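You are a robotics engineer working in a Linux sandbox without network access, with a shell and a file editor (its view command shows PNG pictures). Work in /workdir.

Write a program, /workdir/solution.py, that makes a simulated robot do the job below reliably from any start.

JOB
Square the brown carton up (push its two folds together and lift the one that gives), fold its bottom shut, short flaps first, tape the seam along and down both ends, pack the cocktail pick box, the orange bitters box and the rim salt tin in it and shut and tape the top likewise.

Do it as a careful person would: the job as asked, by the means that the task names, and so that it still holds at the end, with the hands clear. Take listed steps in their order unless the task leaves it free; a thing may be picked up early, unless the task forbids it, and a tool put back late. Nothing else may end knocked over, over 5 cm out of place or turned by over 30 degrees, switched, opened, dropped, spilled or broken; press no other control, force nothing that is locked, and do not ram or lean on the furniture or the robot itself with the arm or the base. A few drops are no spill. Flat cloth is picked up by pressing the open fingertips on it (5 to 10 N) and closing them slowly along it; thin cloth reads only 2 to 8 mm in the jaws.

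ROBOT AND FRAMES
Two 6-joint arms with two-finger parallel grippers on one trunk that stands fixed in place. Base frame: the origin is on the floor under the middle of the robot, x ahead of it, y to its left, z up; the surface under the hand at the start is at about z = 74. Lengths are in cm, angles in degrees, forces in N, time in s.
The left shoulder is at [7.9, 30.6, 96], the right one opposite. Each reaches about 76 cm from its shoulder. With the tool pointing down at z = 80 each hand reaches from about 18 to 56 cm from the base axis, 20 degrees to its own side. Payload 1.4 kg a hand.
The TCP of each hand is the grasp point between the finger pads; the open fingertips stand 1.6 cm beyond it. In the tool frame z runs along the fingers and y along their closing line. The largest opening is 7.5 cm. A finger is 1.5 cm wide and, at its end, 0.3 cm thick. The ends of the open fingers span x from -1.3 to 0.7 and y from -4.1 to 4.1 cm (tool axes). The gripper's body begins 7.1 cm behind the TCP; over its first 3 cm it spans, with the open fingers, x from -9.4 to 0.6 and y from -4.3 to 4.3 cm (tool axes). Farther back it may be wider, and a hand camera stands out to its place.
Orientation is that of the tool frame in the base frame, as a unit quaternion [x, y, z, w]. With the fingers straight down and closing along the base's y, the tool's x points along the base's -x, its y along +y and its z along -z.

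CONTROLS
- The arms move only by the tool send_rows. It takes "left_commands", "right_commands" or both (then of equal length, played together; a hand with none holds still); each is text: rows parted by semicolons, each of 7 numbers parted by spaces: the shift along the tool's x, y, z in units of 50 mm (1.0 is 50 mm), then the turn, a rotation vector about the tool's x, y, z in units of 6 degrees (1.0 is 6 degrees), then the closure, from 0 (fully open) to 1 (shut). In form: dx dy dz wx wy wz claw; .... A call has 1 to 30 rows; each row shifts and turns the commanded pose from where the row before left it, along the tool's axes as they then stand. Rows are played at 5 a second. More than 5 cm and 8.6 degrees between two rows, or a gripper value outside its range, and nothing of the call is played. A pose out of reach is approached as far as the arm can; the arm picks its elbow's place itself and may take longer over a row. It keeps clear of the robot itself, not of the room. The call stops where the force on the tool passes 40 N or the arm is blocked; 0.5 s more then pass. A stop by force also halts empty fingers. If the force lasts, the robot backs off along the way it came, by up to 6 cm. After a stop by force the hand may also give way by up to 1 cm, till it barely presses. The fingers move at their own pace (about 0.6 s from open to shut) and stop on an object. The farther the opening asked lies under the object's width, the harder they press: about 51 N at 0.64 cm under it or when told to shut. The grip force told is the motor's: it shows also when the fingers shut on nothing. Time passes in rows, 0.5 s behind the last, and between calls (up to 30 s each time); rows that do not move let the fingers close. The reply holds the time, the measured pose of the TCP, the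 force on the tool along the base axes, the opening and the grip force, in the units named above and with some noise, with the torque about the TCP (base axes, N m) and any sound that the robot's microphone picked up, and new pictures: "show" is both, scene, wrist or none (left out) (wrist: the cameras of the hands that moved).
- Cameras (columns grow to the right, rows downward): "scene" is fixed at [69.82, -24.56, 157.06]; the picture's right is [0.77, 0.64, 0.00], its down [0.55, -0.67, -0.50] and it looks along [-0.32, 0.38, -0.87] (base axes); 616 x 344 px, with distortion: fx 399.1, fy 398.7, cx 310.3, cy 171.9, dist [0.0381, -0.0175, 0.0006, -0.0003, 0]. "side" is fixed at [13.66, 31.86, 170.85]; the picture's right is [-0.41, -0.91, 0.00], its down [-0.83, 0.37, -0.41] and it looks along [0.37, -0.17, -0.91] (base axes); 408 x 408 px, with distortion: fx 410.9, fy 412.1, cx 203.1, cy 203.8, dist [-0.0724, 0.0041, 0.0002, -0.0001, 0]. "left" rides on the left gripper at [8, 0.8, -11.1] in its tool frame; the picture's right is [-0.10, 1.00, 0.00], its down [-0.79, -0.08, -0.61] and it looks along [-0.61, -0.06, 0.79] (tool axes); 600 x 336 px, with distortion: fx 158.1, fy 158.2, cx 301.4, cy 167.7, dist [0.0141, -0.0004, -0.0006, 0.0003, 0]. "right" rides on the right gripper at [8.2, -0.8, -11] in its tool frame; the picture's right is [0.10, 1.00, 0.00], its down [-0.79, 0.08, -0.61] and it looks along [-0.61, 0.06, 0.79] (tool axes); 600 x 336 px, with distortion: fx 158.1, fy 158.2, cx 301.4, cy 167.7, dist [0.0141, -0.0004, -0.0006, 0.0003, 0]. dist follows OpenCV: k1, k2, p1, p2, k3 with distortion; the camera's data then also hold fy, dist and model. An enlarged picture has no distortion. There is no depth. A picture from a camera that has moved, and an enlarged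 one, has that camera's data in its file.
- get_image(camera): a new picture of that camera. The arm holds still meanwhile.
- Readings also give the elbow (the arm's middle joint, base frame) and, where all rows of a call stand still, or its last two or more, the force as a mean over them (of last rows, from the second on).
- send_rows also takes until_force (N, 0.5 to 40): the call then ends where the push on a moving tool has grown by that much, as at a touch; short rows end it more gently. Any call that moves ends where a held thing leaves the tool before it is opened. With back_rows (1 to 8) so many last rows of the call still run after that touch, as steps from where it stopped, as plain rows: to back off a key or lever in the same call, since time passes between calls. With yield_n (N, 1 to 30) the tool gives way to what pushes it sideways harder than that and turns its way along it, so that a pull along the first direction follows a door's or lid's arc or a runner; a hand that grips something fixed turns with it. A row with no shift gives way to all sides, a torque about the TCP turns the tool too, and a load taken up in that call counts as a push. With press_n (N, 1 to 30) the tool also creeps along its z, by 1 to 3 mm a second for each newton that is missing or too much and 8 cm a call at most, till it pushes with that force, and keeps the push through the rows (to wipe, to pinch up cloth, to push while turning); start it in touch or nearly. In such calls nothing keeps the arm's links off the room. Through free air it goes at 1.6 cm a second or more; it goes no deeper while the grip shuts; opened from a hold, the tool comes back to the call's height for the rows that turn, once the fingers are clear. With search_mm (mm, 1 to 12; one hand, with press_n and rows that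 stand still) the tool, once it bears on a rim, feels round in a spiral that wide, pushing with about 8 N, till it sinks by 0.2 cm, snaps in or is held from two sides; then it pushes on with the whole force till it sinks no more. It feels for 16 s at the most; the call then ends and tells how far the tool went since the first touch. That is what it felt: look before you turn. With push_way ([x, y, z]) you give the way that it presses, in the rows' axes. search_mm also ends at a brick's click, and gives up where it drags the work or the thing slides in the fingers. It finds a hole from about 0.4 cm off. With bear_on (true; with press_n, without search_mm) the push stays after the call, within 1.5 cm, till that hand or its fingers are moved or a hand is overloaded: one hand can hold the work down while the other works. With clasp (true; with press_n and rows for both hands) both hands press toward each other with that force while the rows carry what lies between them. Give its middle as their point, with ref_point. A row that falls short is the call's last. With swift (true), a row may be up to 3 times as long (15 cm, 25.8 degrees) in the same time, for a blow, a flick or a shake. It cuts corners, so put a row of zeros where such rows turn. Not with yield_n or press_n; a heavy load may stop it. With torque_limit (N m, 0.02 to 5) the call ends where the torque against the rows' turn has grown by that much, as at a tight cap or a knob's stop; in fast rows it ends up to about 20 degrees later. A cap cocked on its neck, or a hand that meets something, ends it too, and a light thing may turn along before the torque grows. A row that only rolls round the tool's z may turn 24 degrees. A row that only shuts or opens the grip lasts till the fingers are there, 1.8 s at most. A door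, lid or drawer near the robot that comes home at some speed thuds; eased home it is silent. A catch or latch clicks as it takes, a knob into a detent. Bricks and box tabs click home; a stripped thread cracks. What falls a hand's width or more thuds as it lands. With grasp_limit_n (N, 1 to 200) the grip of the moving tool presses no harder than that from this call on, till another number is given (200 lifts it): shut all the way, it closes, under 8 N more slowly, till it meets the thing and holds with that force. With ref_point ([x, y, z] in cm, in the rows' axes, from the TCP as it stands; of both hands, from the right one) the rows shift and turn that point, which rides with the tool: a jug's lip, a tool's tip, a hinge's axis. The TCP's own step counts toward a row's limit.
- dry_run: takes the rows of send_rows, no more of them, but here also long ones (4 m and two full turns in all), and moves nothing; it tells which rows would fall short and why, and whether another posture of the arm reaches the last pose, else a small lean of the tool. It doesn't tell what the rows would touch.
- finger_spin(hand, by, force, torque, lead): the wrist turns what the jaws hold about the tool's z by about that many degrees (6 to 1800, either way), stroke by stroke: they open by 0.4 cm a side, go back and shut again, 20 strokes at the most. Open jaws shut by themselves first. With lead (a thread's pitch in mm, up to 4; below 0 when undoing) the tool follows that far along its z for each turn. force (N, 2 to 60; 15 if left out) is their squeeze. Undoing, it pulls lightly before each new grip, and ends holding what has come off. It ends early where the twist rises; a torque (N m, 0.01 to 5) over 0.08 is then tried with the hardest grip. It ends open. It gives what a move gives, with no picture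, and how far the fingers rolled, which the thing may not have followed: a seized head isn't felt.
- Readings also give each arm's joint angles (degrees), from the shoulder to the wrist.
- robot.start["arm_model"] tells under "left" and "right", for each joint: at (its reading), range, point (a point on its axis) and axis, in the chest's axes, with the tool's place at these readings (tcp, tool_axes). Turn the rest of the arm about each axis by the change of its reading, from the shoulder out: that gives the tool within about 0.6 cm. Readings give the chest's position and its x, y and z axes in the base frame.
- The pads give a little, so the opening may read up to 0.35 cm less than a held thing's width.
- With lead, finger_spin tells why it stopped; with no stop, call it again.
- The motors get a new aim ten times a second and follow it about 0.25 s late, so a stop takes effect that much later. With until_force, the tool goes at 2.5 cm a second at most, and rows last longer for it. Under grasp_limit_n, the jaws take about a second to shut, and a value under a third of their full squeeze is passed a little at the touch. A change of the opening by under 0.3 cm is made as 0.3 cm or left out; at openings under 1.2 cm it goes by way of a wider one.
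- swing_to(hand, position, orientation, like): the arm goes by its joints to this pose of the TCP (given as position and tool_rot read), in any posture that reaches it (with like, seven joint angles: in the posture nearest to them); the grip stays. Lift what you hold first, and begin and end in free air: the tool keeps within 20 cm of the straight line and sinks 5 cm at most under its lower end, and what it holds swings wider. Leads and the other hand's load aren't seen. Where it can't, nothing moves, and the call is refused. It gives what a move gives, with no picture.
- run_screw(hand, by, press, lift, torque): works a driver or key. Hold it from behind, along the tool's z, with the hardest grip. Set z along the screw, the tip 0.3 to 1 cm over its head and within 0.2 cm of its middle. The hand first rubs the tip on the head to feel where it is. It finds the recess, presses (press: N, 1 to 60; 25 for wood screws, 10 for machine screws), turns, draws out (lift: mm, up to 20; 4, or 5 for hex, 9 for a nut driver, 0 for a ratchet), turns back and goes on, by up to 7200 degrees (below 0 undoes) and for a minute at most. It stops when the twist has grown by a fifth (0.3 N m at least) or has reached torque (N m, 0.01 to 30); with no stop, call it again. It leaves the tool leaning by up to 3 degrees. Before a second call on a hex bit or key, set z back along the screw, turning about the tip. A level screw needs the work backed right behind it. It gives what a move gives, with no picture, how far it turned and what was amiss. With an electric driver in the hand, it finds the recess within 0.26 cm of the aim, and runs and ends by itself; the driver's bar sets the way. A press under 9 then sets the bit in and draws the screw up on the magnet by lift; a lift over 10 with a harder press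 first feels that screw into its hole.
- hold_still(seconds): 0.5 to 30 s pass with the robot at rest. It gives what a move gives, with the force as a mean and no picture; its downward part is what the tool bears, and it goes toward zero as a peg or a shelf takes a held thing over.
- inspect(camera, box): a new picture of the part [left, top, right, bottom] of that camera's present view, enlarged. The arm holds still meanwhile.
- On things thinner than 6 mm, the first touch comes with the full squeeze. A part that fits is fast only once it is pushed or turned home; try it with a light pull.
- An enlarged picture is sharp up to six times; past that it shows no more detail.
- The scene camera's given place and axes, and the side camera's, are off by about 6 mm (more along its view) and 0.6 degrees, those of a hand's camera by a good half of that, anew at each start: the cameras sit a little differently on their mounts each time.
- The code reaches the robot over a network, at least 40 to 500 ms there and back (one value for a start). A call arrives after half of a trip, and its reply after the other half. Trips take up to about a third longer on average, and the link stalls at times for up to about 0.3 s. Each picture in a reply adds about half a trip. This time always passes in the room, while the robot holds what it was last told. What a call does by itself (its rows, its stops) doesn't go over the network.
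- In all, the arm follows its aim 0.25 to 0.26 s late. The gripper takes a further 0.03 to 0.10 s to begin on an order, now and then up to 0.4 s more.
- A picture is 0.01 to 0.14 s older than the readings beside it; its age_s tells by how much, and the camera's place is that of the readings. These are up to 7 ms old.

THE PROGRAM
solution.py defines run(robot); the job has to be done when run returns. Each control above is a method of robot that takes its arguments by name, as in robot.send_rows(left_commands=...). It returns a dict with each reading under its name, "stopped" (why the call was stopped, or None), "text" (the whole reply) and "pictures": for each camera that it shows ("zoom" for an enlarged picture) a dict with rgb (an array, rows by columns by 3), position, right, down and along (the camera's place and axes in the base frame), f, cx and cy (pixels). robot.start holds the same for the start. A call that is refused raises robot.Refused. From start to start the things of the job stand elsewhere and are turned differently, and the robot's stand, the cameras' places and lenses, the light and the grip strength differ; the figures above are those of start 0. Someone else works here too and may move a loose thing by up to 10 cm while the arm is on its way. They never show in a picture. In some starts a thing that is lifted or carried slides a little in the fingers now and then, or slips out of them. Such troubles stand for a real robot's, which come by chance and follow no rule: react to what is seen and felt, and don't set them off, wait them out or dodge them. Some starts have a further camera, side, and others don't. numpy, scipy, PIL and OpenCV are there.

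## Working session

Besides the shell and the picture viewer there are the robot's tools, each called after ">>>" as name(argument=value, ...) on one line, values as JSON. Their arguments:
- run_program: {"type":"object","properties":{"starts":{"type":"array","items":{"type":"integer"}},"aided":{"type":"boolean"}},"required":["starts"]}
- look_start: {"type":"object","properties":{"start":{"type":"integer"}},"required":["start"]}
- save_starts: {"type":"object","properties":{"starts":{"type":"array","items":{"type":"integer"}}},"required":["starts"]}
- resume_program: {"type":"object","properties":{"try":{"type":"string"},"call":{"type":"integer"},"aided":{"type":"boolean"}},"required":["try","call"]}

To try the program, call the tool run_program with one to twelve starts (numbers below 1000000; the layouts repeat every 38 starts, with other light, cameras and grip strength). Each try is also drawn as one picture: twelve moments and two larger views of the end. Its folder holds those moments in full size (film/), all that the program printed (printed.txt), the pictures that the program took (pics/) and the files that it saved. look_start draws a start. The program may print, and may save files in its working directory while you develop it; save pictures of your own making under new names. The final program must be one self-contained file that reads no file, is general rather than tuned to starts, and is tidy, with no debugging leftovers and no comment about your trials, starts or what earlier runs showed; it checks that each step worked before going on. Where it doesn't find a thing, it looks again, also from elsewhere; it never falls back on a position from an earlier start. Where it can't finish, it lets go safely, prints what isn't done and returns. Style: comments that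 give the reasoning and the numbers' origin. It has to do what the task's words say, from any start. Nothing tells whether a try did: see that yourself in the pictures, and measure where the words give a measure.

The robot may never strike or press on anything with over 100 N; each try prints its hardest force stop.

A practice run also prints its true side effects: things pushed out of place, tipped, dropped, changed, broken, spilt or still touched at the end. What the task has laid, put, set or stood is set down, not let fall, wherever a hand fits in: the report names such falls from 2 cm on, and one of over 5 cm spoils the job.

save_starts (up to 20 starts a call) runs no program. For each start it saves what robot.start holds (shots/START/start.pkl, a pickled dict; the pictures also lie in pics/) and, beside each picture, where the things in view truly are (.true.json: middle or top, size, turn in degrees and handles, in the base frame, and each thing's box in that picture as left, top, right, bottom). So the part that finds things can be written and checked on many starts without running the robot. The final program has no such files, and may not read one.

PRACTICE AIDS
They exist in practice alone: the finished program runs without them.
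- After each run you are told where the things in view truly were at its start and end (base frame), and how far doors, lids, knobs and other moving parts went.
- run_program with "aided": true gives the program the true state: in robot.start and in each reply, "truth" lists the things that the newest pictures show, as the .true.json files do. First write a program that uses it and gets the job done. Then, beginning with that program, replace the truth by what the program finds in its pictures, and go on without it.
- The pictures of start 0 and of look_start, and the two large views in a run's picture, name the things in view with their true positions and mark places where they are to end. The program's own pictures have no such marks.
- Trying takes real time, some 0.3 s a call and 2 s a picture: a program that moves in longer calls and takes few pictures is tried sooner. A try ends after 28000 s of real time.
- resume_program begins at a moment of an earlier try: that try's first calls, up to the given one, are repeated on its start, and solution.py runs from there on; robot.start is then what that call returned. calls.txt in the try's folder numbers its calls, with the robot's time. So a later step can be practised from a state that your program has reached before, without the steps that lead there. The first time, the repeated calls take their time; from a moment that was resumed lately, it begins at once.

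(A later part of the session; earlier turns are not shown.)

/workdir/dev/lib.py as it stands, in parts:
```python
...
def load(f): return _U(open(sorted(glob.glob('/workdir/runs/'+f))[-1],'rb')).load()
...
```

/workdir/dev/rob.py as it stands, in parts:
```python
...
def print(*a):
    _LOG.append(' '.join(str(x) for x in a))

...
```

```bash
cd /workdir/dev && cat S; cat W; cat G; cat B; wc -l ../src/*.py
```

```text
#!/bin/bash
# S run: one short summary per start
for d in /workdir/runs/$1*; do echo "$(basename $d): $(grep '== s' $d/log.txt | awk '{printf "%s@%s ", $3, $1}') $(grep '== s' $d/log.txt | tail -1 | grep -o '[0-9]*s cpu.*')"; grep "MISHAP\|BLOCKED\|GAVE\|DONE\|FAIL\|False" $d/log.txt | cut -c1-${2:-150} | head -${3:-4}; done
#!/bin/bash
# W run from to: log without flap truth
/workdir/dev/G $1 400 | awk -v a=$2 -v b=$3 '$1+0>=a && $1+0<=b' | sed -E 's/ b [-0-9 ]+ t [-0-9 ]+$//; s/\[\] //; s/y None t None //' | grep -v "look \[[0-9. ]\{2,4\}\] \[[-0. 1]*\]" | cut -c1-120
#!/bin/bash
# short log
/workdir/dev/L "$1" 400 | sed -E 's/err \[[^]]*\]//; s/\[.(left|right)., .(left|right).\]//; s/ +/ /g' | cut -c1-${2:-150}
#!/usr/bin/env python3
"""B exp.py [run checkpoint]: src + hook + exp -> solution.py"""
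import sys,glob,base64
s=''.join(open(f).read() for f in sorted(glob.glob('/workdir/src/*.py')))+open('/workdir/dev/hook.py').read()
state,call=None,0
if len(sys.argv)>2:
    f=sorted(glob.glob(f'/workdir/runs/{sys.argv[2]}*/cp_{sys.argv[3]}_*.pkl'))[-1];state=base64.b64encode(open(f,'rb').read());call=int(f[:-4].split('_')[-1]);print(f)
s+=f'STATE={state!r}\nCALL={call}\nFROM={(sys.argv[3] if state else None)!r}\n'+open('/workdir/dev/'+sys.argv[1]).read()
compile(s,'s','exec');open('/workdir/solution.py','w').write(s)
   130 ../src/a_geometry.py
   124 ../src/b_arms.py
   159 ../src/c_things.py
   224 ../src/d_seeing.py
    76 ../src/e_paths.py
   127 ../src/f_rig.py
   254 ../src/g_bench.py
   226 ../src/h_survey.py
   295 ../src/i_carton.py
   188 ../src/j_square.py
   158 ../src/k_fold.py
   189 ../src/l_handle.py
   184 ../src/m_tape.py
    90 ../src/n_pack.py
    42 ../src/z_job.py
  2466 total
```

```bash
cd /workdir/dev && ./W 080_start45 280 400; echo; ./W 080_start45 985 1010; grep -h "tape ratio\|tape unseen" ../runs/080_*/log.txt | wc -l
```

```text
284 look [6.2 8.1 7.6 6.1 8.1 7.6] [-0. -0.1] 86.88 [51.9] 0.4 |C 30.6 14.7 86.6 y -113.0 t 90 W 87
284 == s3 tape the bottom 559s cpu 48
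284 position -1 0.93 (([39., 12.]), -7, 67)
284 carry it 1.00 
292 |C 30.6 14.9 86.8 y -119.0 t 90 W -
294 |C 40.3 19.7 88.9 y 164.0 t 94 W -
300 look [7.4 1.3] [-0.2 0.2] 92.45 0.6 |C 39.9 19.6 86.6 y 166.0 t 90 W 92
300 position 0.22 0.80 (([38., 12.]), -4, -14)
300 carry it 1.00 
307 |C 40.0 19.6 86.7 y 170.0 t 90 W 88
308 |C 37.8 19.5 88.0 y -180.0 t 89 W 88
314 look [6.6 6.1] [-0.2 0.1] 89.60 0.4 |C 37.8 19.6 86.6 y -180.0 t 90 W 88
314 position -1 0.99 (([41., 12.]), -10, 0)
314 carry it 1.00 
321 |C 37.7 19.6 86.7 y -179.0 t 90 W 87
322 |C 42.5 19.4 88.3 y 171.0 t 91 W 87
328 look [6.6 4.5] [ 0.3 -0. ] 87.92 0.5 |C 42.5 19.4 86.6 y 170.0 t 90 W 87
328 position -1 0.99 (([41., 9.]), -9, -9)
328 carry it 1.00 
335 |C 42.6 19.4 86.7 y 170.0 t 90 W 87
336 |C 42.2 16.6 88.0 y 171.0 t 90 W 87
342 look [6.8 6.3] [0.1 0.1] 87.83 0.5 |C 42.3 16.5 86.6 y 170.0 t 90 W 87
342 fetch tape gun -1 1 (([0., 0., 0.]), (60.00))
342 take tape gun 1.00 right
348 locate tape gun 0.81 1 1.1
361 locate tape gun 0.86 1 0.7
361 take tape gun 1.00 right
366 locate tape gun 0.92 1 0.3
370 tape it 0.99 
378 look [5.9] [-0.2 0.2] 89.29 0.5 |C 42.3 16.5 86.6 y 170.0 t 90 W 87
380 heard rip
381 heard rip
382 heard rip, rip, rip
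386 heard rip, rip, rip
387 heard rip, rip, rip
388 heard rip, rip, rip
393 [True, True, True, False] |C 42.1 16.1 86.6 y 170.0 t 90 W 87
398 heard snap

995 look [7.1 5.4] [0. 0.1] 88.43 0.6 |C 41.7 16.3 86.6 y 171.0 t 90 W 87
995 tape ratio 2.01 scene side left right
995 tape ratio 2.09 scene side left right
998 tape ratio 1.69 right
998 tape ratio 1.02 left
998 MISHAP Trouble('the tape does not stick') tape_seam:2328
998 GAVE UP tape the bottom the tape does not stick
143
```

```bash
cd /workdir/src && cat m_tape.py z_job.py
```

```text
# ---------------------------------------------------------------- taping
# The seam's frame lies on the shut flaps, with x the way that the gun travels.

SEAM = shift(0, 0, HINGE[0] + THICK / 2) @ rz(90)
END, LEG = 10.5 + THICK, 5.5  # the end walls' outer faces, and how far the tape goes down them
# Only with the hand's camera toward its nose can the wrist hang the gun nose down.
# Held square, the gun tapes in the most places; the hand reaches farther if it leans.
GUN_GRASPS = shift(-4.6, HANDLE_Y, 0) @ ry(vec(0, 15, -15)) @ rz(180) @ DOWN
PRESSING = 4  # the number of steps in which the long flaps are pressed shut
CUTTING = 4  # the number of steps in which the far leg is finished and the tape is cut


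def gun_stroke(steps, scene, held, liking):
    """Each step is the roller's (x, z), how far the nose points forward, and the roller's (x, z) force."""
    tools = [SEAM @ shift(x, 0, z) @ ry(-lean) @ aligned_to(-EZ, EY) @ pose(-ROLLER) @ inv(held) for x, z, lean, *_ in steps]
    return Stroke(table_of(tools), len(steps) * [scene], forces=[SEAM[:3, :3] @ (ahead, 0, up) for *_, ahead, up in steps],
                  touch=at(held, ROLLER), cargo=cargo_of(TAPE_GUN, held), liking=liking)


def taping(bench, held):
    """The strokes of the hand that holds the carton and of the gun: at the near end, along the top, at the far end.

    The tape sticks only under a few newtons, more than the carton's friction on the table takes.
    So the other hand presses on the flaps ahead of the gun at first, and beside it at last.
    """
    upper, lower, r = bench.folds["upper"], bench.folds["lower"], ROLLER_RADIUS
    shut = carton_model(90, SHUT, lower)
    near, far = vec(8, 16, 25), vec(-56, -64, -72)  # so that the gun's frame and its blade clear the end walls
    # At an edge, the roller is let round it before the push changes direction, or it would catch there.
    steps = PRESSING * [(-END - r - 3, -LEG, near, 0, 0)] + [
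        (-END - r - .5, -LEG, near, 0, 0), (-END - r, -LEG, near, 4, 0), (-END - r, -3.7, near, 4, 0), (-END - r, -.5, near, 4, 0),
        (-END - r, r, near, 4, 0), (-END + 1.3, r + .2, near, 0, 0), (-END + 1.7, r, near, 0, -7), (-5.5, r, near, 0, -8)]
    y, yaw, pitch, flip = choices((0, 2, 4), (-30, -15, 0, 15, 30), range(-60, 61, 15), (90, 270))
    holding = [(7.2, 7, 0), (7.2, 3.2, 2), (6, 1.7, 10)] + (len(steps) - 3) * [(5, .3, 15)]
    ahead = Stroke(table_of([tips_at(0, y, SEAM[2, 3] + z, rz(yaw) @ rx(pitch) @ rz(flip) @ DOWN) for _, z, _ in holding]),
                   [carton_model(90, np.maximum(upper, fold), lower) for fold in (0, 54, 70)] + (len(steps) - 3) * [shut],
                   [width for width, *_ in holding], [-force * EZ for *_, force in holding], touching=4, liking=-np.abs(yaw) / 150 - y / 15)
    near_end = ahead, gun_stroke(steps, shut, held, -np.abs(near - 16) / 100)

    steps = [(-5, r, 12, 0, -8), (-1, r, -10, 0, -9), (3.5, r, -35, 0, -8), (8, r, far, 0, -6)]
    top = gun_stroke(steps, shut, held, -np.abs(far + 64) / 100)

    steps = 2 * [(8, r, far, 0, -6)] + [
        (END - .6, r, far, 0, -6), (END + r + .2, -1.3, far, 0, 0), (END + r, -1.6, far, -4, 0), (END + r, -2.5, far, -4, 0),
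        (END + r, -LEG, far, -4, 0), (END + r, -LEG, -45, -4, 0), (END + r + .9, -LEG, -26, -3, 0), (END + r + 3.5, -LEG, -26, 0, 0)]
    turn = any_way((8, 22, 38, 52, 66))
    way, x, y = choices(range(len(turn)), (-5.2, 0, 5.2), (-5.5, -2, 2, 6))
    heights = [3] + (len(steps) - 1) * [.3]
    beside = Stroke(table_of([tips_at(x, y, SEAM[2, 3] + z, turn[way.astype(int)]) for z in heights]), len(steps) * [shut],
                    forces=[-14 * (z < 1) * EZ for z in heights], liking=-np.abs(x) / 40 - np.abs(y - 1) / 30)
    return near_end, top, (beside, gun_stroke(steps, shut, held, -np.abs(far + 64) / 100))


def gun_taking(bench, grasp, t):
    return best_plan(bench, RIGHT, grasping(TAPE_GUN, grasp[None]), t, [TAPE_GUN])


def seam_planner(held, bench):
    """The planner for taping from whichever end is handier. Its plans are those for the near end."""
    (near_end, top, far_end), things = taping(bench, held), (CARTON, TAPE_GUN)

    def plan(frame):
        merit = 1
        for stroke in (far_end[1], near_end[1], top):
            if (merit := min(merit, best_plan(bench, RIGHT, stroke, frame, things)[0])) < 0:
                return -1, ()
        near, plans = both_plans(bench, near_end, frame, things)
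        merit = min(merit, near, both_plans(bench, far_end, frame, things, None)[0] if plans else -1)
        return (merit, plans) if merit > 0 else (-1, ())
    return lambda frame: max(plan(frame), plan(frame @ rz(180)), key=first)


def rolled(bench, plans, part):
    """Play these steps, and tell whether the tape was heard running off the roll without parting."""
    bench.rig.heard = ""
    bench.play(plans, part, speed=4)
    return "rip" in bench.rig.heard and "snap" not in bench.rig.heard


def lay_strip(bench):
    """One pass of the gun. Tells whether the tape has run in one piece from the near end wall to the far one."""
    held = bench.held[RIGHT][1]
    holder, gun = plans = begin(bench, seam_planner(held, bench), "tape it")
    (_, top, far_end), frame = taping(bench, held), gun.frames[0]
    along, last = best_plan(bench, RIGHT, top, frame)[1], both_plans(bench, far_end, frame, most=None)[1]
    if not along or not last:
        return False
    bench.play(plans, STEPS[:PRESSING], speed=4)
    bench.play(plans, STEPS[PRESSING:PRESSING + 3], speed=3)  # the tape parts and starts anew where it leaves the bottom's strip
    ran = [rolled(bench, plans, STEPS[PRESSING + 3:PRESSING + 4]), rolled(bench, plans, STEPS[PRESSING + 4:])]
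    if not all(ran) or norm(bench.lag(gun, -1)) > 3:
        note(ran, bench.lag(gun, -1))
        bench.play([gun], STEPS[::-1])
        bench.play([holder], STEPS[:1])
        return False
    set_carton(bench, upper=SHUT)
    bench.play([holder], STEPS[:1])
    bench.stand_by(LEFT, along[0])
    ran.append(rolled(bench, along, STEPS[:]))
    holder, gun = last
    bench.grip({LEFT: 0})
    bench.play([gun], STEPS[:1])
    try:
        bench.go(LEFT, bench.postures(holder)[0])
    except Trouble:  # the tape has to be cut, held or not
        last = [gun]
    bench.play(last, STEPS[:2], speed=4)
    ran.append(rolled(bench, last, STEPS[2:-CUTTING]))
    note(ran, ctruth())
    with bench.attempt(last):
        bench.play(last, STEPS[-CUTTING:], speed=4)
        if holder in last:
            bench.play([holder], STEPS[:1])
        bench.stand_by(LEFT, gun)
    return all(ran)


def shows_tape(bench, views, face, along):
    """Tell whether a band along the x of this face of the carton is of a clearly stronger colour than the card beside it.

    If the views do not show the face, a hand's camera is brought round to it. What none can see is given the benefit of the doubt.
    """
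    face, (x, y) = bench.poses[CARTON] @ face, np.meshgrid(along, (-1.2, 1.2, -5, 5))
    points, middle, side = at(face, np.stack([x, y, 0 * x], -1)), at(face, np.mean(along) * EX), face[:3, 2]

    def more_views():
        for slant, hand in itertools.product((55, 74), HANDS):
            for posture in lookouts(bench, hand, middle, 2, side, slant):
                with contextlib.suppress(Trouble):
                    bench.go(hand, posture)
                    view = bench.rig.view(hand)
                    bench.stand_by(hand)
                    yield [view]

    for some in itertools.chain([views], more_views()):
        if some := [view for view in some if unit(place(view.eye) - middle) @ side > cos(75)]:
            strength = np.ma.array([norm(view.read(view.chroma, view.project(points))) for view in some],
                                   mask=[~view.shows(points, bench.solids(CARTON)) for view in some])
            ratios = strength[:, :2] / np.ma.median(strength[:, 2:], (1, 2), keepdims=True)
            if ratios.count() > len(along):
                note('tape ratio', float(np.ma.median(ratios)), *[view.camera for view in some])
                return np.ma.median(ratios) > 1.2
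    note('tape unseen')
    return True


def is_taped(bench):
    views = look(bench, alternatives=[dict(upper=(54, 90, 54, 90))])
    halves = [(rz(turn) @ SEAM, np.arange(1, 10., 2)) for turn in (0, 180)]
    legs = [(face @ shift(END, 0, 0) @ ry(90), np.linspace(2.5, 3.7, 5)) for face, _ in halves]
    return all(shows_tape(bench, views, *band) for band in halves + legs)


def lay_out(bench):
    """Bring the carton and the gun to places that suit one way of holding the gun. Returns the planner for taking it so."""
    for grasp in GUN_GRASPS:
        taking = functools.partial(gun_taking, bench, grasp)
        if position(bench, functools.partial(seam_planner, inv(grasp)))(bench.poses[CARTON])[1]:
            within_reach(bench, TAPE_GUN, taking)
            if taking(bench.poses[TAPE_GUN])[1]:
                return taking
    raise Trouble("there is no room for taping")


def tape_seam(bench):
    for _ in range(3):
        stand_up(bench)
        rest, = reach_for(bench, TAPE_GUN, lay_out(bench))
        take(bench, TAPE_GUN, rest)
        laid = lay_strip(bench)
        set_down(bench, rest)
        bench.draw_back()
        if is_taped(bench) and laid:
            set_carton(bench, upper=SHUT)
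            return
    raise Trouble("the tape does not stick")


def put_gun_back(bench):
    home, t = bench.homes[TAPE_GUN], bench.poses[TAPE_GUN]
    if norm(place(t) - place(home)) > 2 or abs(wrap(heading(t) - heading(home))) > 12:
        transfer(bench, TAPE_GUN, home)


# ---------------------------------------------------------------- the job

JOB = [("find the things", survey),
       ("square the carton up", square_up),
       ("fold its bottom shut", fold_shut),
       ("tape the bottom", tape_seam),
       ("turn it over", turn_over),
       *[(f"pack the {name}", functools.partial(put_in, name=name)) for name in GOODS],
       ("fold its top shut", fold_shut),
       ("tape the top", tape_seam),
       ("put the tape gun back", put_gun_back)]


def persist(bench, step):
    """Do a step, taking stock after each mishap. Returns the last mishap if it cannot be done."""
    mishap = None
    for _ in range(4):
        try:
            if mishap and step is not survey:
                empty_hands(bench)
                bench.draw_back()
                look(bench)
            step(bench)
            return None
        except (Trouble, bench.rig.robot.Refused) as reason:
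            note('MISHAP', repr(reason), where())
            mishap = reason
    return mishap


def run(robot):
    bench = Bench(Rig(robot))
    for done, (_, step) in enumerate(JOB):
        if mishap := persist(bench, step):
            with contextlib.suppress(Trouble, robot.Refused):
                empty_hands(bench)
            print(f"Stopped: {mishap}. Not done: " + "; ".join(what for what, _ in JOB[done:]))
            break
    if CARTON in bench.poses:
        bench.draw_back()
```

```bash
cd /workdir/dev && for d in ../runs/080_*; do echo "$(basename $d): $(grep -h "tape ratio\|tape unseen" $d/log.txt | head -24 | sed -E 's/tape ratio //; s/scene/S/; s/side/D/; s/left/L/; s/right/R/; s/ ([SDLR])/\1/g' | tr '\n' ';')"; done; ./W 080_start45 398 500 | grep -v "heard rip\|locate\|take tape"; sed -n '/true side/,$p' ../runs/080_start45/*.txt | head -5; ls ../runs/080_start45
```

```text
080_start38: 303 1.89SDLR;303 1.88SDLR;303 2.28L;306 1.89R;591 1.86SDLR;591 0.99SDLR;639 1.89SDLR;639 1.91SDLR;639 2.12DL;642 1.88R;
080_start39: 307 0.99SDLR;342 1.00SDLR;388 1.81SDLR;388 1.99SDLR;388 1.93DL;388 1.57S;700 1.90SDLR;700 1.88SDLR;700 1.91DL;700 1.52S;
080_start40: 345 1.90SDLR;345 1.97SDLR;348 1.56R;348 2.28L;667 1.97SDLR;667 1.98SDLR;667 1.99L;670 1.81R;
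080_start42: 314 1.85SDLR;314 1.83SDLR;314 2.00L;317 1.82R;636 1.82SDLR;636 1.94SDLR;636 1.91L;636 1.59S;
080_start43: 348 1.99SDLR;348 1.94SDLR;348 2.26DL;351 1.76R;672 1.99SDLR;672 1.96SDLR;672 2.15DL;672 1.71S;
080_start44: 304 2.18SDLR;304 2.25SDLR;304 1.93DL;304 2.12S;593 2.14SDLR;593 2.17SDLR;593 2.11L;593 2.14S;
080_start45: 409 2.02SDLR;409 2.09SDLR;412 1.93R;412 1.00L;459 2.03SDLR;459 2.11SDLR;462 1.56R;462 1.01LR;509 2.02SDLR;509 2.09SDLR;512 1.79R;512 1.01LR;565 2.02SDLR;565 2.09SDLR;568 1.78R;568 1.01L;616 2.02SDLR;616 2.10SDLR;619 1.95R;619 1.00L;665 2.02SDLR;665 2.10SDLR;668 1.97R;668 1.02LR;
080_start46: 326 1.82SDLR;326 1.87SDLR;326 2.14L;331 1.91R;655 1.92SDLR;655 1.93SDLR;655 1.86L;658 1.74R;
080_start48: 375 1.80SDLR;375 2.00SDLR;378 1.84R;378 2.06LR;688 1.99SDLR;688 1.90SDLR;688 2.10L;691 1.56R;
080_start49: 322 1.94SDLR;322 2.02SDLR;322 2.10DL;322 1.77S;598 0.99SDLR;646 1.95SDLR;646 1.90SDLR;646 1.00DL;694 1.95SDLR;694 1.91SDLR;694 1.02DL;747 1.94SDLR;747 1.92SDLR;747 1.95DL;747 1.54S;
080_start51: 342 1.87SDLR;342 1.87SDLR;345 1.94L;345 1.53S;
080_start52: 352 2.03SDLR;352 2.05SDLR;355 1.32R;355 2.32L;707 2.08SDLR;707 2.08SDLR;707 1.99L;707 1.60S;
398 heard snap
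409 look [7.5 6.1] [-0.1 -0.3] 88.54 0.5 |C 42.1 16.3 86.6 y 170.0 t 90 W 87
409 tape ratio 2.02 scene side left right
409 tape ratio 2.09 scene side left right
412 tape ratio 1.93 right
412 tape ratio 1.00 left
421 tape it 0.99 
443 [True, True, True, False] |C W 88
448 heard snap
459 look [7.5 6. ] [ 0. -0.] 88.29 0.5 |C 42.1 16.3 86.6 y 171.0 t 90 W 87
459 tape ratio 2.03 scene side left right
459 tape ratio 2.11 scene side left right
462 tape ratio 1.56 right
462 tape ratio 1.01 left right
471 tape it 0.99 
493 [True, True, True, False] |C W 88
495 heard snap
calls.pkl
calls.txt
cp_at100_100.pkl
cp_at115_115.pkl
cp_at138_138.pkl
cp_at164_164.pkl
cp_at192_192.pkl
cp_at237_237.pkl
cp_at261_261.pkl
cp_at284_284.pkl
cp_at412_412.pkl
cp_at462_462.pkl
cp_at517_517.pkl
cp_at568_568.pkl
cp_at619_619.pkl
cp_at673_673.pkl
cp_at724_724.pkl
cp_at776_776.pkl
cp_at832_832.pkl
cp_at884_884.pkl
cp_at941_941.pkl
cp_s0_0.pkl
cp_s1_65.pkl
cp_s2_100.pkl
cp_s3_284.pkl
end.pkl
film
film.png
log.txt
pics
printed.txt
solution.py
views.pkl
```

```bash
cd /workdir/dev && cat R; ./R 080_start45 end 378 400; sed -n 386,401p ../runs/080_start45/calls.txt | cut -c1-170; ./W 080_start44 270 300
```

```text
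#!/usr/bin/env python3
"""R run checkpoint from to: roller (seam frame of the true carton), nose lean, left tip"""
import sys;sys.path.insert(0,'/workdir/dev')
from lib import *
calls,_=pickle.load(open(sorted(glob.glob('/workdir/runs/'+sys.argv[1]+'*/calls.pkl'))[-1],'rb'));b=load(sys.argv[1]+'*/end.pkl')
np.set_printoptions(precision=1);K=(b if sys.argv[2]=='end' else load(sys.argv[1]+'*/cp_'+sys.argv[2]+'_*')).poses[CARTON];S=None
for n,k,r in calls:
    if k!='send_rows' or not int(sys.argv[3])<=n<=int(sys.argv[4]): continue
    b.rig.reply=r;G=b.rig.tool(RIGHT)@inv(GUN_GRASPS[0])
    if S is None: S=K@SEAM if at(inv(K@SEAM)@G,ROLLER)[0]<0 else K@rz(180)@SEAM
    T={t['name']:t for t in r.get('truth',[])};g=T.get('red tape gun',{});c=T.get('brown carton',{});L=inv(S)@G
    print(n,at(L,ROLLER),'lean %.0f'%angle(L[0,0],-L[2,0]),np.int32(r['right_ft_force']@S[:3,:3]),'L',at(inv(S)@b.rig.tool(LEFT),TIP),np.int32(r['left_ft_force']@S[:3,:3]),'gun',(g['centre']-place(G))@S[:3,:3] if g else '',g.get('tilt'),'C',*c.get('centre',[]),r.get('heard',''))
379 [-14.8  -0.2  -5.4] lean 9 [-4 -1 -3] L [ 0.  -0.8 -0.4] [ 0  0 14] gun [ 0.2 -0.2  0.3] 89 C 42.3 16.5 86.6 
380 [-11.9  -0.1  -3.8] lean 8 [-6  0 -5] L [-0.  -0.8 -0.4] [ 0  0 15] gun [-0.2 -0.   0.4] 90 C 42.3 16.5 86.6 rip
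381 [-11.9  -0.2  -0.7] lean 8 [-5  0 -5] L [-0.  -0.7 -0.4] [ 0  0 14] gun [-0.2 -0.   0.3] 90 C 42.3 16.5 86.6 rip
382 [-5.9 -0.1  0.6] lean 8 [-4 -3  4] L [-0.  -0.7 -0.4] [ 0  0 14] gun [ 0.  -0.2  0.6] 89 C 42.2 16.5 86.6 rip, rip, rip
383 [-5.9 -0.1  0.6] lean 8 [-3  0  3] L [-0.  -0.7 -0.4] [ 0  0 14] gun [-0.  -0.1  0.7] 89 C 42.2 16.5 86.6 
384 [-5.8 -0.1  0.6] lean 8 [-4 -1  3] L [-0.6 -0.4  7.4] [-2  1  0] gun [ 0.  -0.2  0.6] 89 C 42.2 16.5 86.6 
385 [-5.8 -0.1  0.6] lean 8 [-2 -1  3] L [ 12.1 -19.2  11.8] [0 0 0] gun [-0.  -0.2  0.7] 89 C 42.2 16.5 86.6 
386 [-0.6  0.2  0.4] lean -8 [-2 -1  4] L [ 12.1 -19.2  11.8] [ 0  0 -1] gun [ 0.3 -0.2  0.8] 88 C 42.2 16.5 86.6 rip, rip, rip
387 [ 4.2 -0.3  0.2] lean -38 [-1  0  4] L [ 12.1 -19.2  11.8] [ 0  0 -1] gun [ 0.5 -0.2  0.9] 89 C 42.2 16.6 86.6 rip, rip, rip
388 [ 8.4 -0.   0.4] lean -62 [0 0 1] L [ 12.1 -19.2  11.8] [0 0 0] gun [ 0.7 -0.2  0.7] 88 C 42.2 16.6 86.6 rip, rip, rip
389 [ 8.4 -0.   0.4] lean -62 [0 0 1] L [ 12.1 -19.2  11.8] [ 0  1 -2] gun [ 0.7 -0.2  0.7] 88 C 42.2 16.6 86.6 
390 [8.2 0.1 0.3] lean -55 [ 0 -1  0] L [ 12.1 -19.2  11.8] [ 0  0 -2] gun [ 0.9 -0.3  0.7] 88 C 42.2 16.6 86.6 
391 [8.2 0.1 0.4] lean -55 [0 0 0] L [ 1.3 -0.6  3.5] [2 0 0] gun [ 0.9 -0.3  0.7] 88 C 42.2 16.6 86.6 
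392 [8.2 0.1 0.4] lean -55 [0 0 0] L [ 0.9 -1.6 -0.3] [-1 -2 15] gun [ 0.9 -0.3  0.7] 88 C 42.1 16.2 86.6 
393 [10.5 -0.2 -0.1] lean -59 [ 2  0 -1] L [ 0.9 -1.6 -0.3] [ 0 -1 15] gun [ 1.2 -0.4  0.5] 92 C 42.1 16.1 86.6 
394 [ 9.9 -3.1  0.1] lean -36 [2 0 0] L [ 0.9 -1.6 -0.3] [ 0 -1 14] gun [ 1.  -0.2  0.8] 98 C 42.1 16.1 86.6 
395 [15.7 -0.8 -4.8] lean -26 [-1 -2 -3] L [ 0.9 -1.6 -0.3] [ 0 -1 15] gun [ 0.5 -0.1  0.7] 90 C 42.1 16.1 86.6 
396 [15.7 -0.8 -4.8] lean -26 [ 0 -1 -4] L [ 1.4 -0.7  3.3] [-3  0  0] gun [ 0.5 -0.1  0.7] 90 C 42.1 16.3 86.6 
397 [15.7 -0.8 -4.8] lean -26 [ 0 -2 -4] L [ 12.2 -14.7  11.9] [-1  0  0] gun [ 0.5 -0.2  0.7] 90 C 42.1 16.3 86.6 
398 [-17.2   2.8  19.4] lean 59 [ 3  1 -6] L [ 12.2 -14.7  11.9] [-1  0  1] gun [ 0.   0.9 -0.4] 50 C 42.1 16.3 86.6 snap
399 [-19.5  29.   -8.8] lean -89 [-1  0 -2] L [ 12.2 -14.7  11.9] [0 0 0] gun [ 0.9  0.8 -0.4] 1 C 42.1 16.3 86.6 
400 [-19.6  29.  -13.7] lean -89 [ 0  0 -2] L [ 12.2 -14.7  11.9] [0 0 0] gun [ 0.9  0.8 -0.3] 1 C 42.1 16.3 86.6 
386 717.6 s send_rows
387 724.2 s send_rows
388 729.8 s send_rows
389 731.7 s send_rows
390 733.7 s send_rows
391 736.5 s send_rows
392 739.0 s send_rows
393 743.4 s send_rows
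394 750.0 s send_rows
395 752.3 s send_rows
396 754.3 s send_rows
397 757.0 s send_rows
398 763.7 s send_rows
399 767.5 s send_rows
400 770.0 s send_rows
401 771.2 s send_rows
274 heard rip
275 heard rip
276 heard rip, rip
279 heard rip, rip
280 heard rip, rip
281 heard rip, rip
282 heard rip, rip
287 heard rip, rip
287 [True, True, True, True] |C 33.2 -16.9 86.6 y -58.0 t 90 W 88
288 heard rip, snap
```

```bash
cd /workdir/dev && cat > t56.py <<'E'
import sys
from lib import *
calls,_=pickle.load(open(glob.glob('/workdir/runs/'+sys.argv[1]+'/calls.pkl')[0],'rb'))
a,z=int(sys.argv[2]),int(sys.argv[3]);h=sys.argv[4]
for n,k,r in calls:
    if a<=n<=z: print(n,k,r.get('stopped'),r[h+'_joint angles'],r[h+'_position'],r[h+'_wrist_torque'],[x for x in r if x not in('time','stopped','truth') and not x.startswith(('left','right','chest'))]); 
    if n==z: print(r.get('text','')[:900])
E
python3 t56.py 080_start45 387 395 right; cat ../src/f_rig.py
```

```text
387 send_rows None [55.7, -3.6, 0.0, 129.0, -31.6, 64.3, -38.4] [28.6, 11.57, 108.02] [-0.2, -0.47, -0.08] ['heard', 'stops so far']
388 send_rows None [77.1, -3.5, 0.0, 144.8, -47.3, 85.2, -62.2] [18.35, 12.83, 103.21] [-0.06, -0.58, 0.05] ['heard', 'stops so far']
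389 send_rows None [77.1, -3.5, 0.0, 144.8, -47.3, 85.2, -62.2] [18.35, 12.83, 103.21] [-0.04, -0.54, 0.0] ['stops so far']
390 send_rows None [73.1, -6.4, 0.0, 141.4, -41.1, 81.6, -55.0] [20.15, 12.51, 104.99] [0.03, -0.51, 0.04] ['stops so far']
391 send_rows None [73.1, -6.4, 0.0, 141.4, -41.1, 81.6, -55.0] [20.15, 12.52, 105.0] [-0.01, -0.54, 0.0] ['stops so far']
392 send_rows None [73.1, -6.4, 0.0, 141.4, -41.1, 81.6, -55.0] [20.14, 12.52, 104.99] [-0.11, -0.49, -0.05] ['stops so far']
393 send_rows None [81.0, -1.9, 0.0, 145.8, -53.7, 91.7, -58.5] [17.09, 13.11, 103.74] [0.01, 0.37, -0.04] ['stops so far']
394 send_rows None [64.2, -4.1, 0.0, 139.5, -51.7, 73.5, -32.9] [23.8, 12.32, 108.12] [0.17, 0.1, 0.06] ['stops so far']
395 send_rows None [67.7, -5.5, 0.0, 140.4, -43.2, 75.7, -25.5] [20.93, 12.44, 104.58] [-0.01, 0.16, 0.06] ['stops so far']



# ---------------------------------------------------------------- the robot

class Blocked(Trouble):
    """A move was cut short."""


class Rig:
    """The robot, commanded by true postures and by the forces that its hands are to exert."""

    def __init__(self, robot):
        self.robot, self.reply, self.heard = robot, robot.start, ""
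        self.arms = {hand: Arm(hand, FAULTS) for hand in HANDS}
        self.seats = {camera: np.zeros(6) for camera in ("scene", "side") if camera in robot.start["pictures"]}
        self.width = {hand: WIDE for hand in HANDS}
        self.command, self.aim, self.borne = {}, {}, {hand: [] for hand in HANDS}
        self.take_up()
        self.doubtful = set()

    def read(self, hand):
        """The motors' angles."""
        turn = Rotation.from_quat(self.reply[hand + "_tool_rot"]).as_matrix()
        return Arm(hand).joints(pose(self.reply[hand + "_position"], turn))

    def posture(self, hand):
        return self.read(hand) + self.arms[hand].misreading(self.read(hand))

    def tool(self, hand):
        return self.arms[hand].tool(self.posture(hand))

    def opening(self, hand):
        return self.reply[hand + "_width"]

    def force(self, hand):
        return vec(*self.reply[hand + "_ft_force"])

    def take_up(self, hands=HANDS):
        """After a stop, the robot's commanded pose is where the hand is."""
        for hand in hands:
            self.command[hand], self.aim[hand] = self.read(hand), self.posture(hand)

    def mend_command(self, hand):
        """A hand that rests off its aim in free air shows that a stop has left its command elsewhere."""
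        miss = inv(self.arms[hand].tool(self.aim[hand])) @ self.tool(hand)
        if norm(place(miss)) < .4 and norm(rotvec(miss)) < 3:
            self.doubtful.discard(hand)
        if hand in self.doubtful:
            note('mend', hand, place(miss), rotvec(miss))
            self.command[hand] = self.command[hand] + self.posture(hand) - self.aim[hand]
            self.move({hand: [self.aim[hand]]})

    def recalibrate(self, faults, seats):
        self.arms, self.seats = {hand: Arm(hand, faults[hand]) for hand in HANDS}, seats
        self.aim = {hand: self.posture(hand) for hand in HANDS}

    def view(self, camera, reply=None):
        picture = (reply or self.robot.get_image(camera=camera))["pictures"][camera]
        stance = {hand: (self.read(hand), self.opening(hand)) for hand in HANDS}
        return View(camera, picture, stance).settle(self.arms, self.seats)

    def move(self, paths, speed=8., loads=None, widths=None, rest=1, **options):
        """Take the hands through their postures in step, at up to speed cm/s, then rest for some rows.

        loads gives a hand's (point on the tool, force) pairs, and widths its opening; forces and
        openings may differ from posture to posture. The soft joints are led by what they will give.
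        """
        orders = {}
        for hand, q in paths.items():
            arm, q = self.arms[hand], np.array(q)
            torques = arm.torques(q, [(6, *load) for load in (loads or {}).get(hand, []) + self.borne[hand]])
            motors = np.clip(q - arm.misreading(q) + torques * (SOFTNESS + arm.flex), LOW + 1, HIGH - 1)
            order = np.column_stack([motors, np.zeros(len(q)) + (widths or {}).get(hand, self.width[hand])])
            orders[hand] = np.vstack([order] + rest * [order[-1]])
        self.drive(orders, speed, options)
        self.aim.update({hand: np.array(q[-1]) for hand, q in paths.items()})

    def drive(self, orders, speed, options):
        """Play tables of the motors' angles and the jaws' opening."""
        orders = paced({hand: np.vstack([[*self.command[hand], self.width[hand]], order]) for hand, order in orders.items()}, speed)
        for hand, order in orders.items():
            self.command[hand], self.width[hand] = order[-1, :6], order[-1, 6]
        for done in range(0, max(map(len, orders.values())) - 1, 30):
            text = {hand + "_commands": ";".join(" ".join(f"{v:.6f}" for v in row) for row in rows_of(hand, order[done:done + 31]))
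                    for hand, order in orders.items()}
            if reason := self.send(**text, **options):
                self.take_up(orders)
                if "left the tool" in reason and not any(self.borne[hand] for hand in orders if f"{hand} hand" in reason):
                    # Card that merely slides between the fingers counts as lost, too.
                    done += int(re.search(r"\d+|$", reason)[0] or 1)
                    self.drive({hand: order[done:] for hand, order in orders.items()}, speed, options)
                    return
                self.doubtful.update(orders)
                raise Blocked(reason)

    def send(self, **arguments):
        """Returns why the call was cut short, if it was."""
        try:
            self.reply = self.robot.send_rows(**arguments)
        except self.robot.Refused as refusal:
            return str(refusal)
        self.heard += str(self.reply.get("heard", ""))
        return " ".join(str(value) for key, value in self.reply.items() if value and (key == "stopped" or "out of reach" in key))


def rows_of(hand, order):
    tools = Arm(hand).tool(order[:, :6])
    steps = inv(tools[:-1]) @ tools[1:]
    return np.column_stack([place(steps) / 5, rotvec(steps) / 6, np.clip(1 - order[1:, 6] / WIDE, 0, 1)])


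def paced(orders, speed):
    """The orders, cut into rows of a fifth of a second at that speed, none longer than the robot allows (5 cm, 8.6 degrees)."""
    effort = 0
    for hand, order in orders.items():
        # A degree at the shoulder moves the hand by about 0.6 cm, one at the wrist by about 0.3 cm.
        swing = norm(np.diff(order, axis=0) * (.6, .6, .45, .35, .35, .3, 0))
        effort = np.maximum(effort, np.maximum(swing, 5 * norm(rows_of(hand, order)[:, :3])))
    counts = np.ceil(effort * 5 / speed + 1e-6)
    times = np.concatenate([[0]] + [k + np.arange(1, n + 1) / n for k, n in enumerate(counts)])
    while True:
        cut = {hand: np.column_stack([np.interp(times, range(len(order)), column) for column in order.T]) for hand, order in orders.items()}
        rows = np.array([rows_of(*item) for item in cut.items()])
        long = np.flatnonzero(((norm(rows[..., :3]) > .98) | (norm(rows[..., 3:6]) > 1.4)).any(0))
        if not len(long):
            return cut
        times = np.insert(times, long + 1, (times[long] + times[long + 1]) / 2)
```

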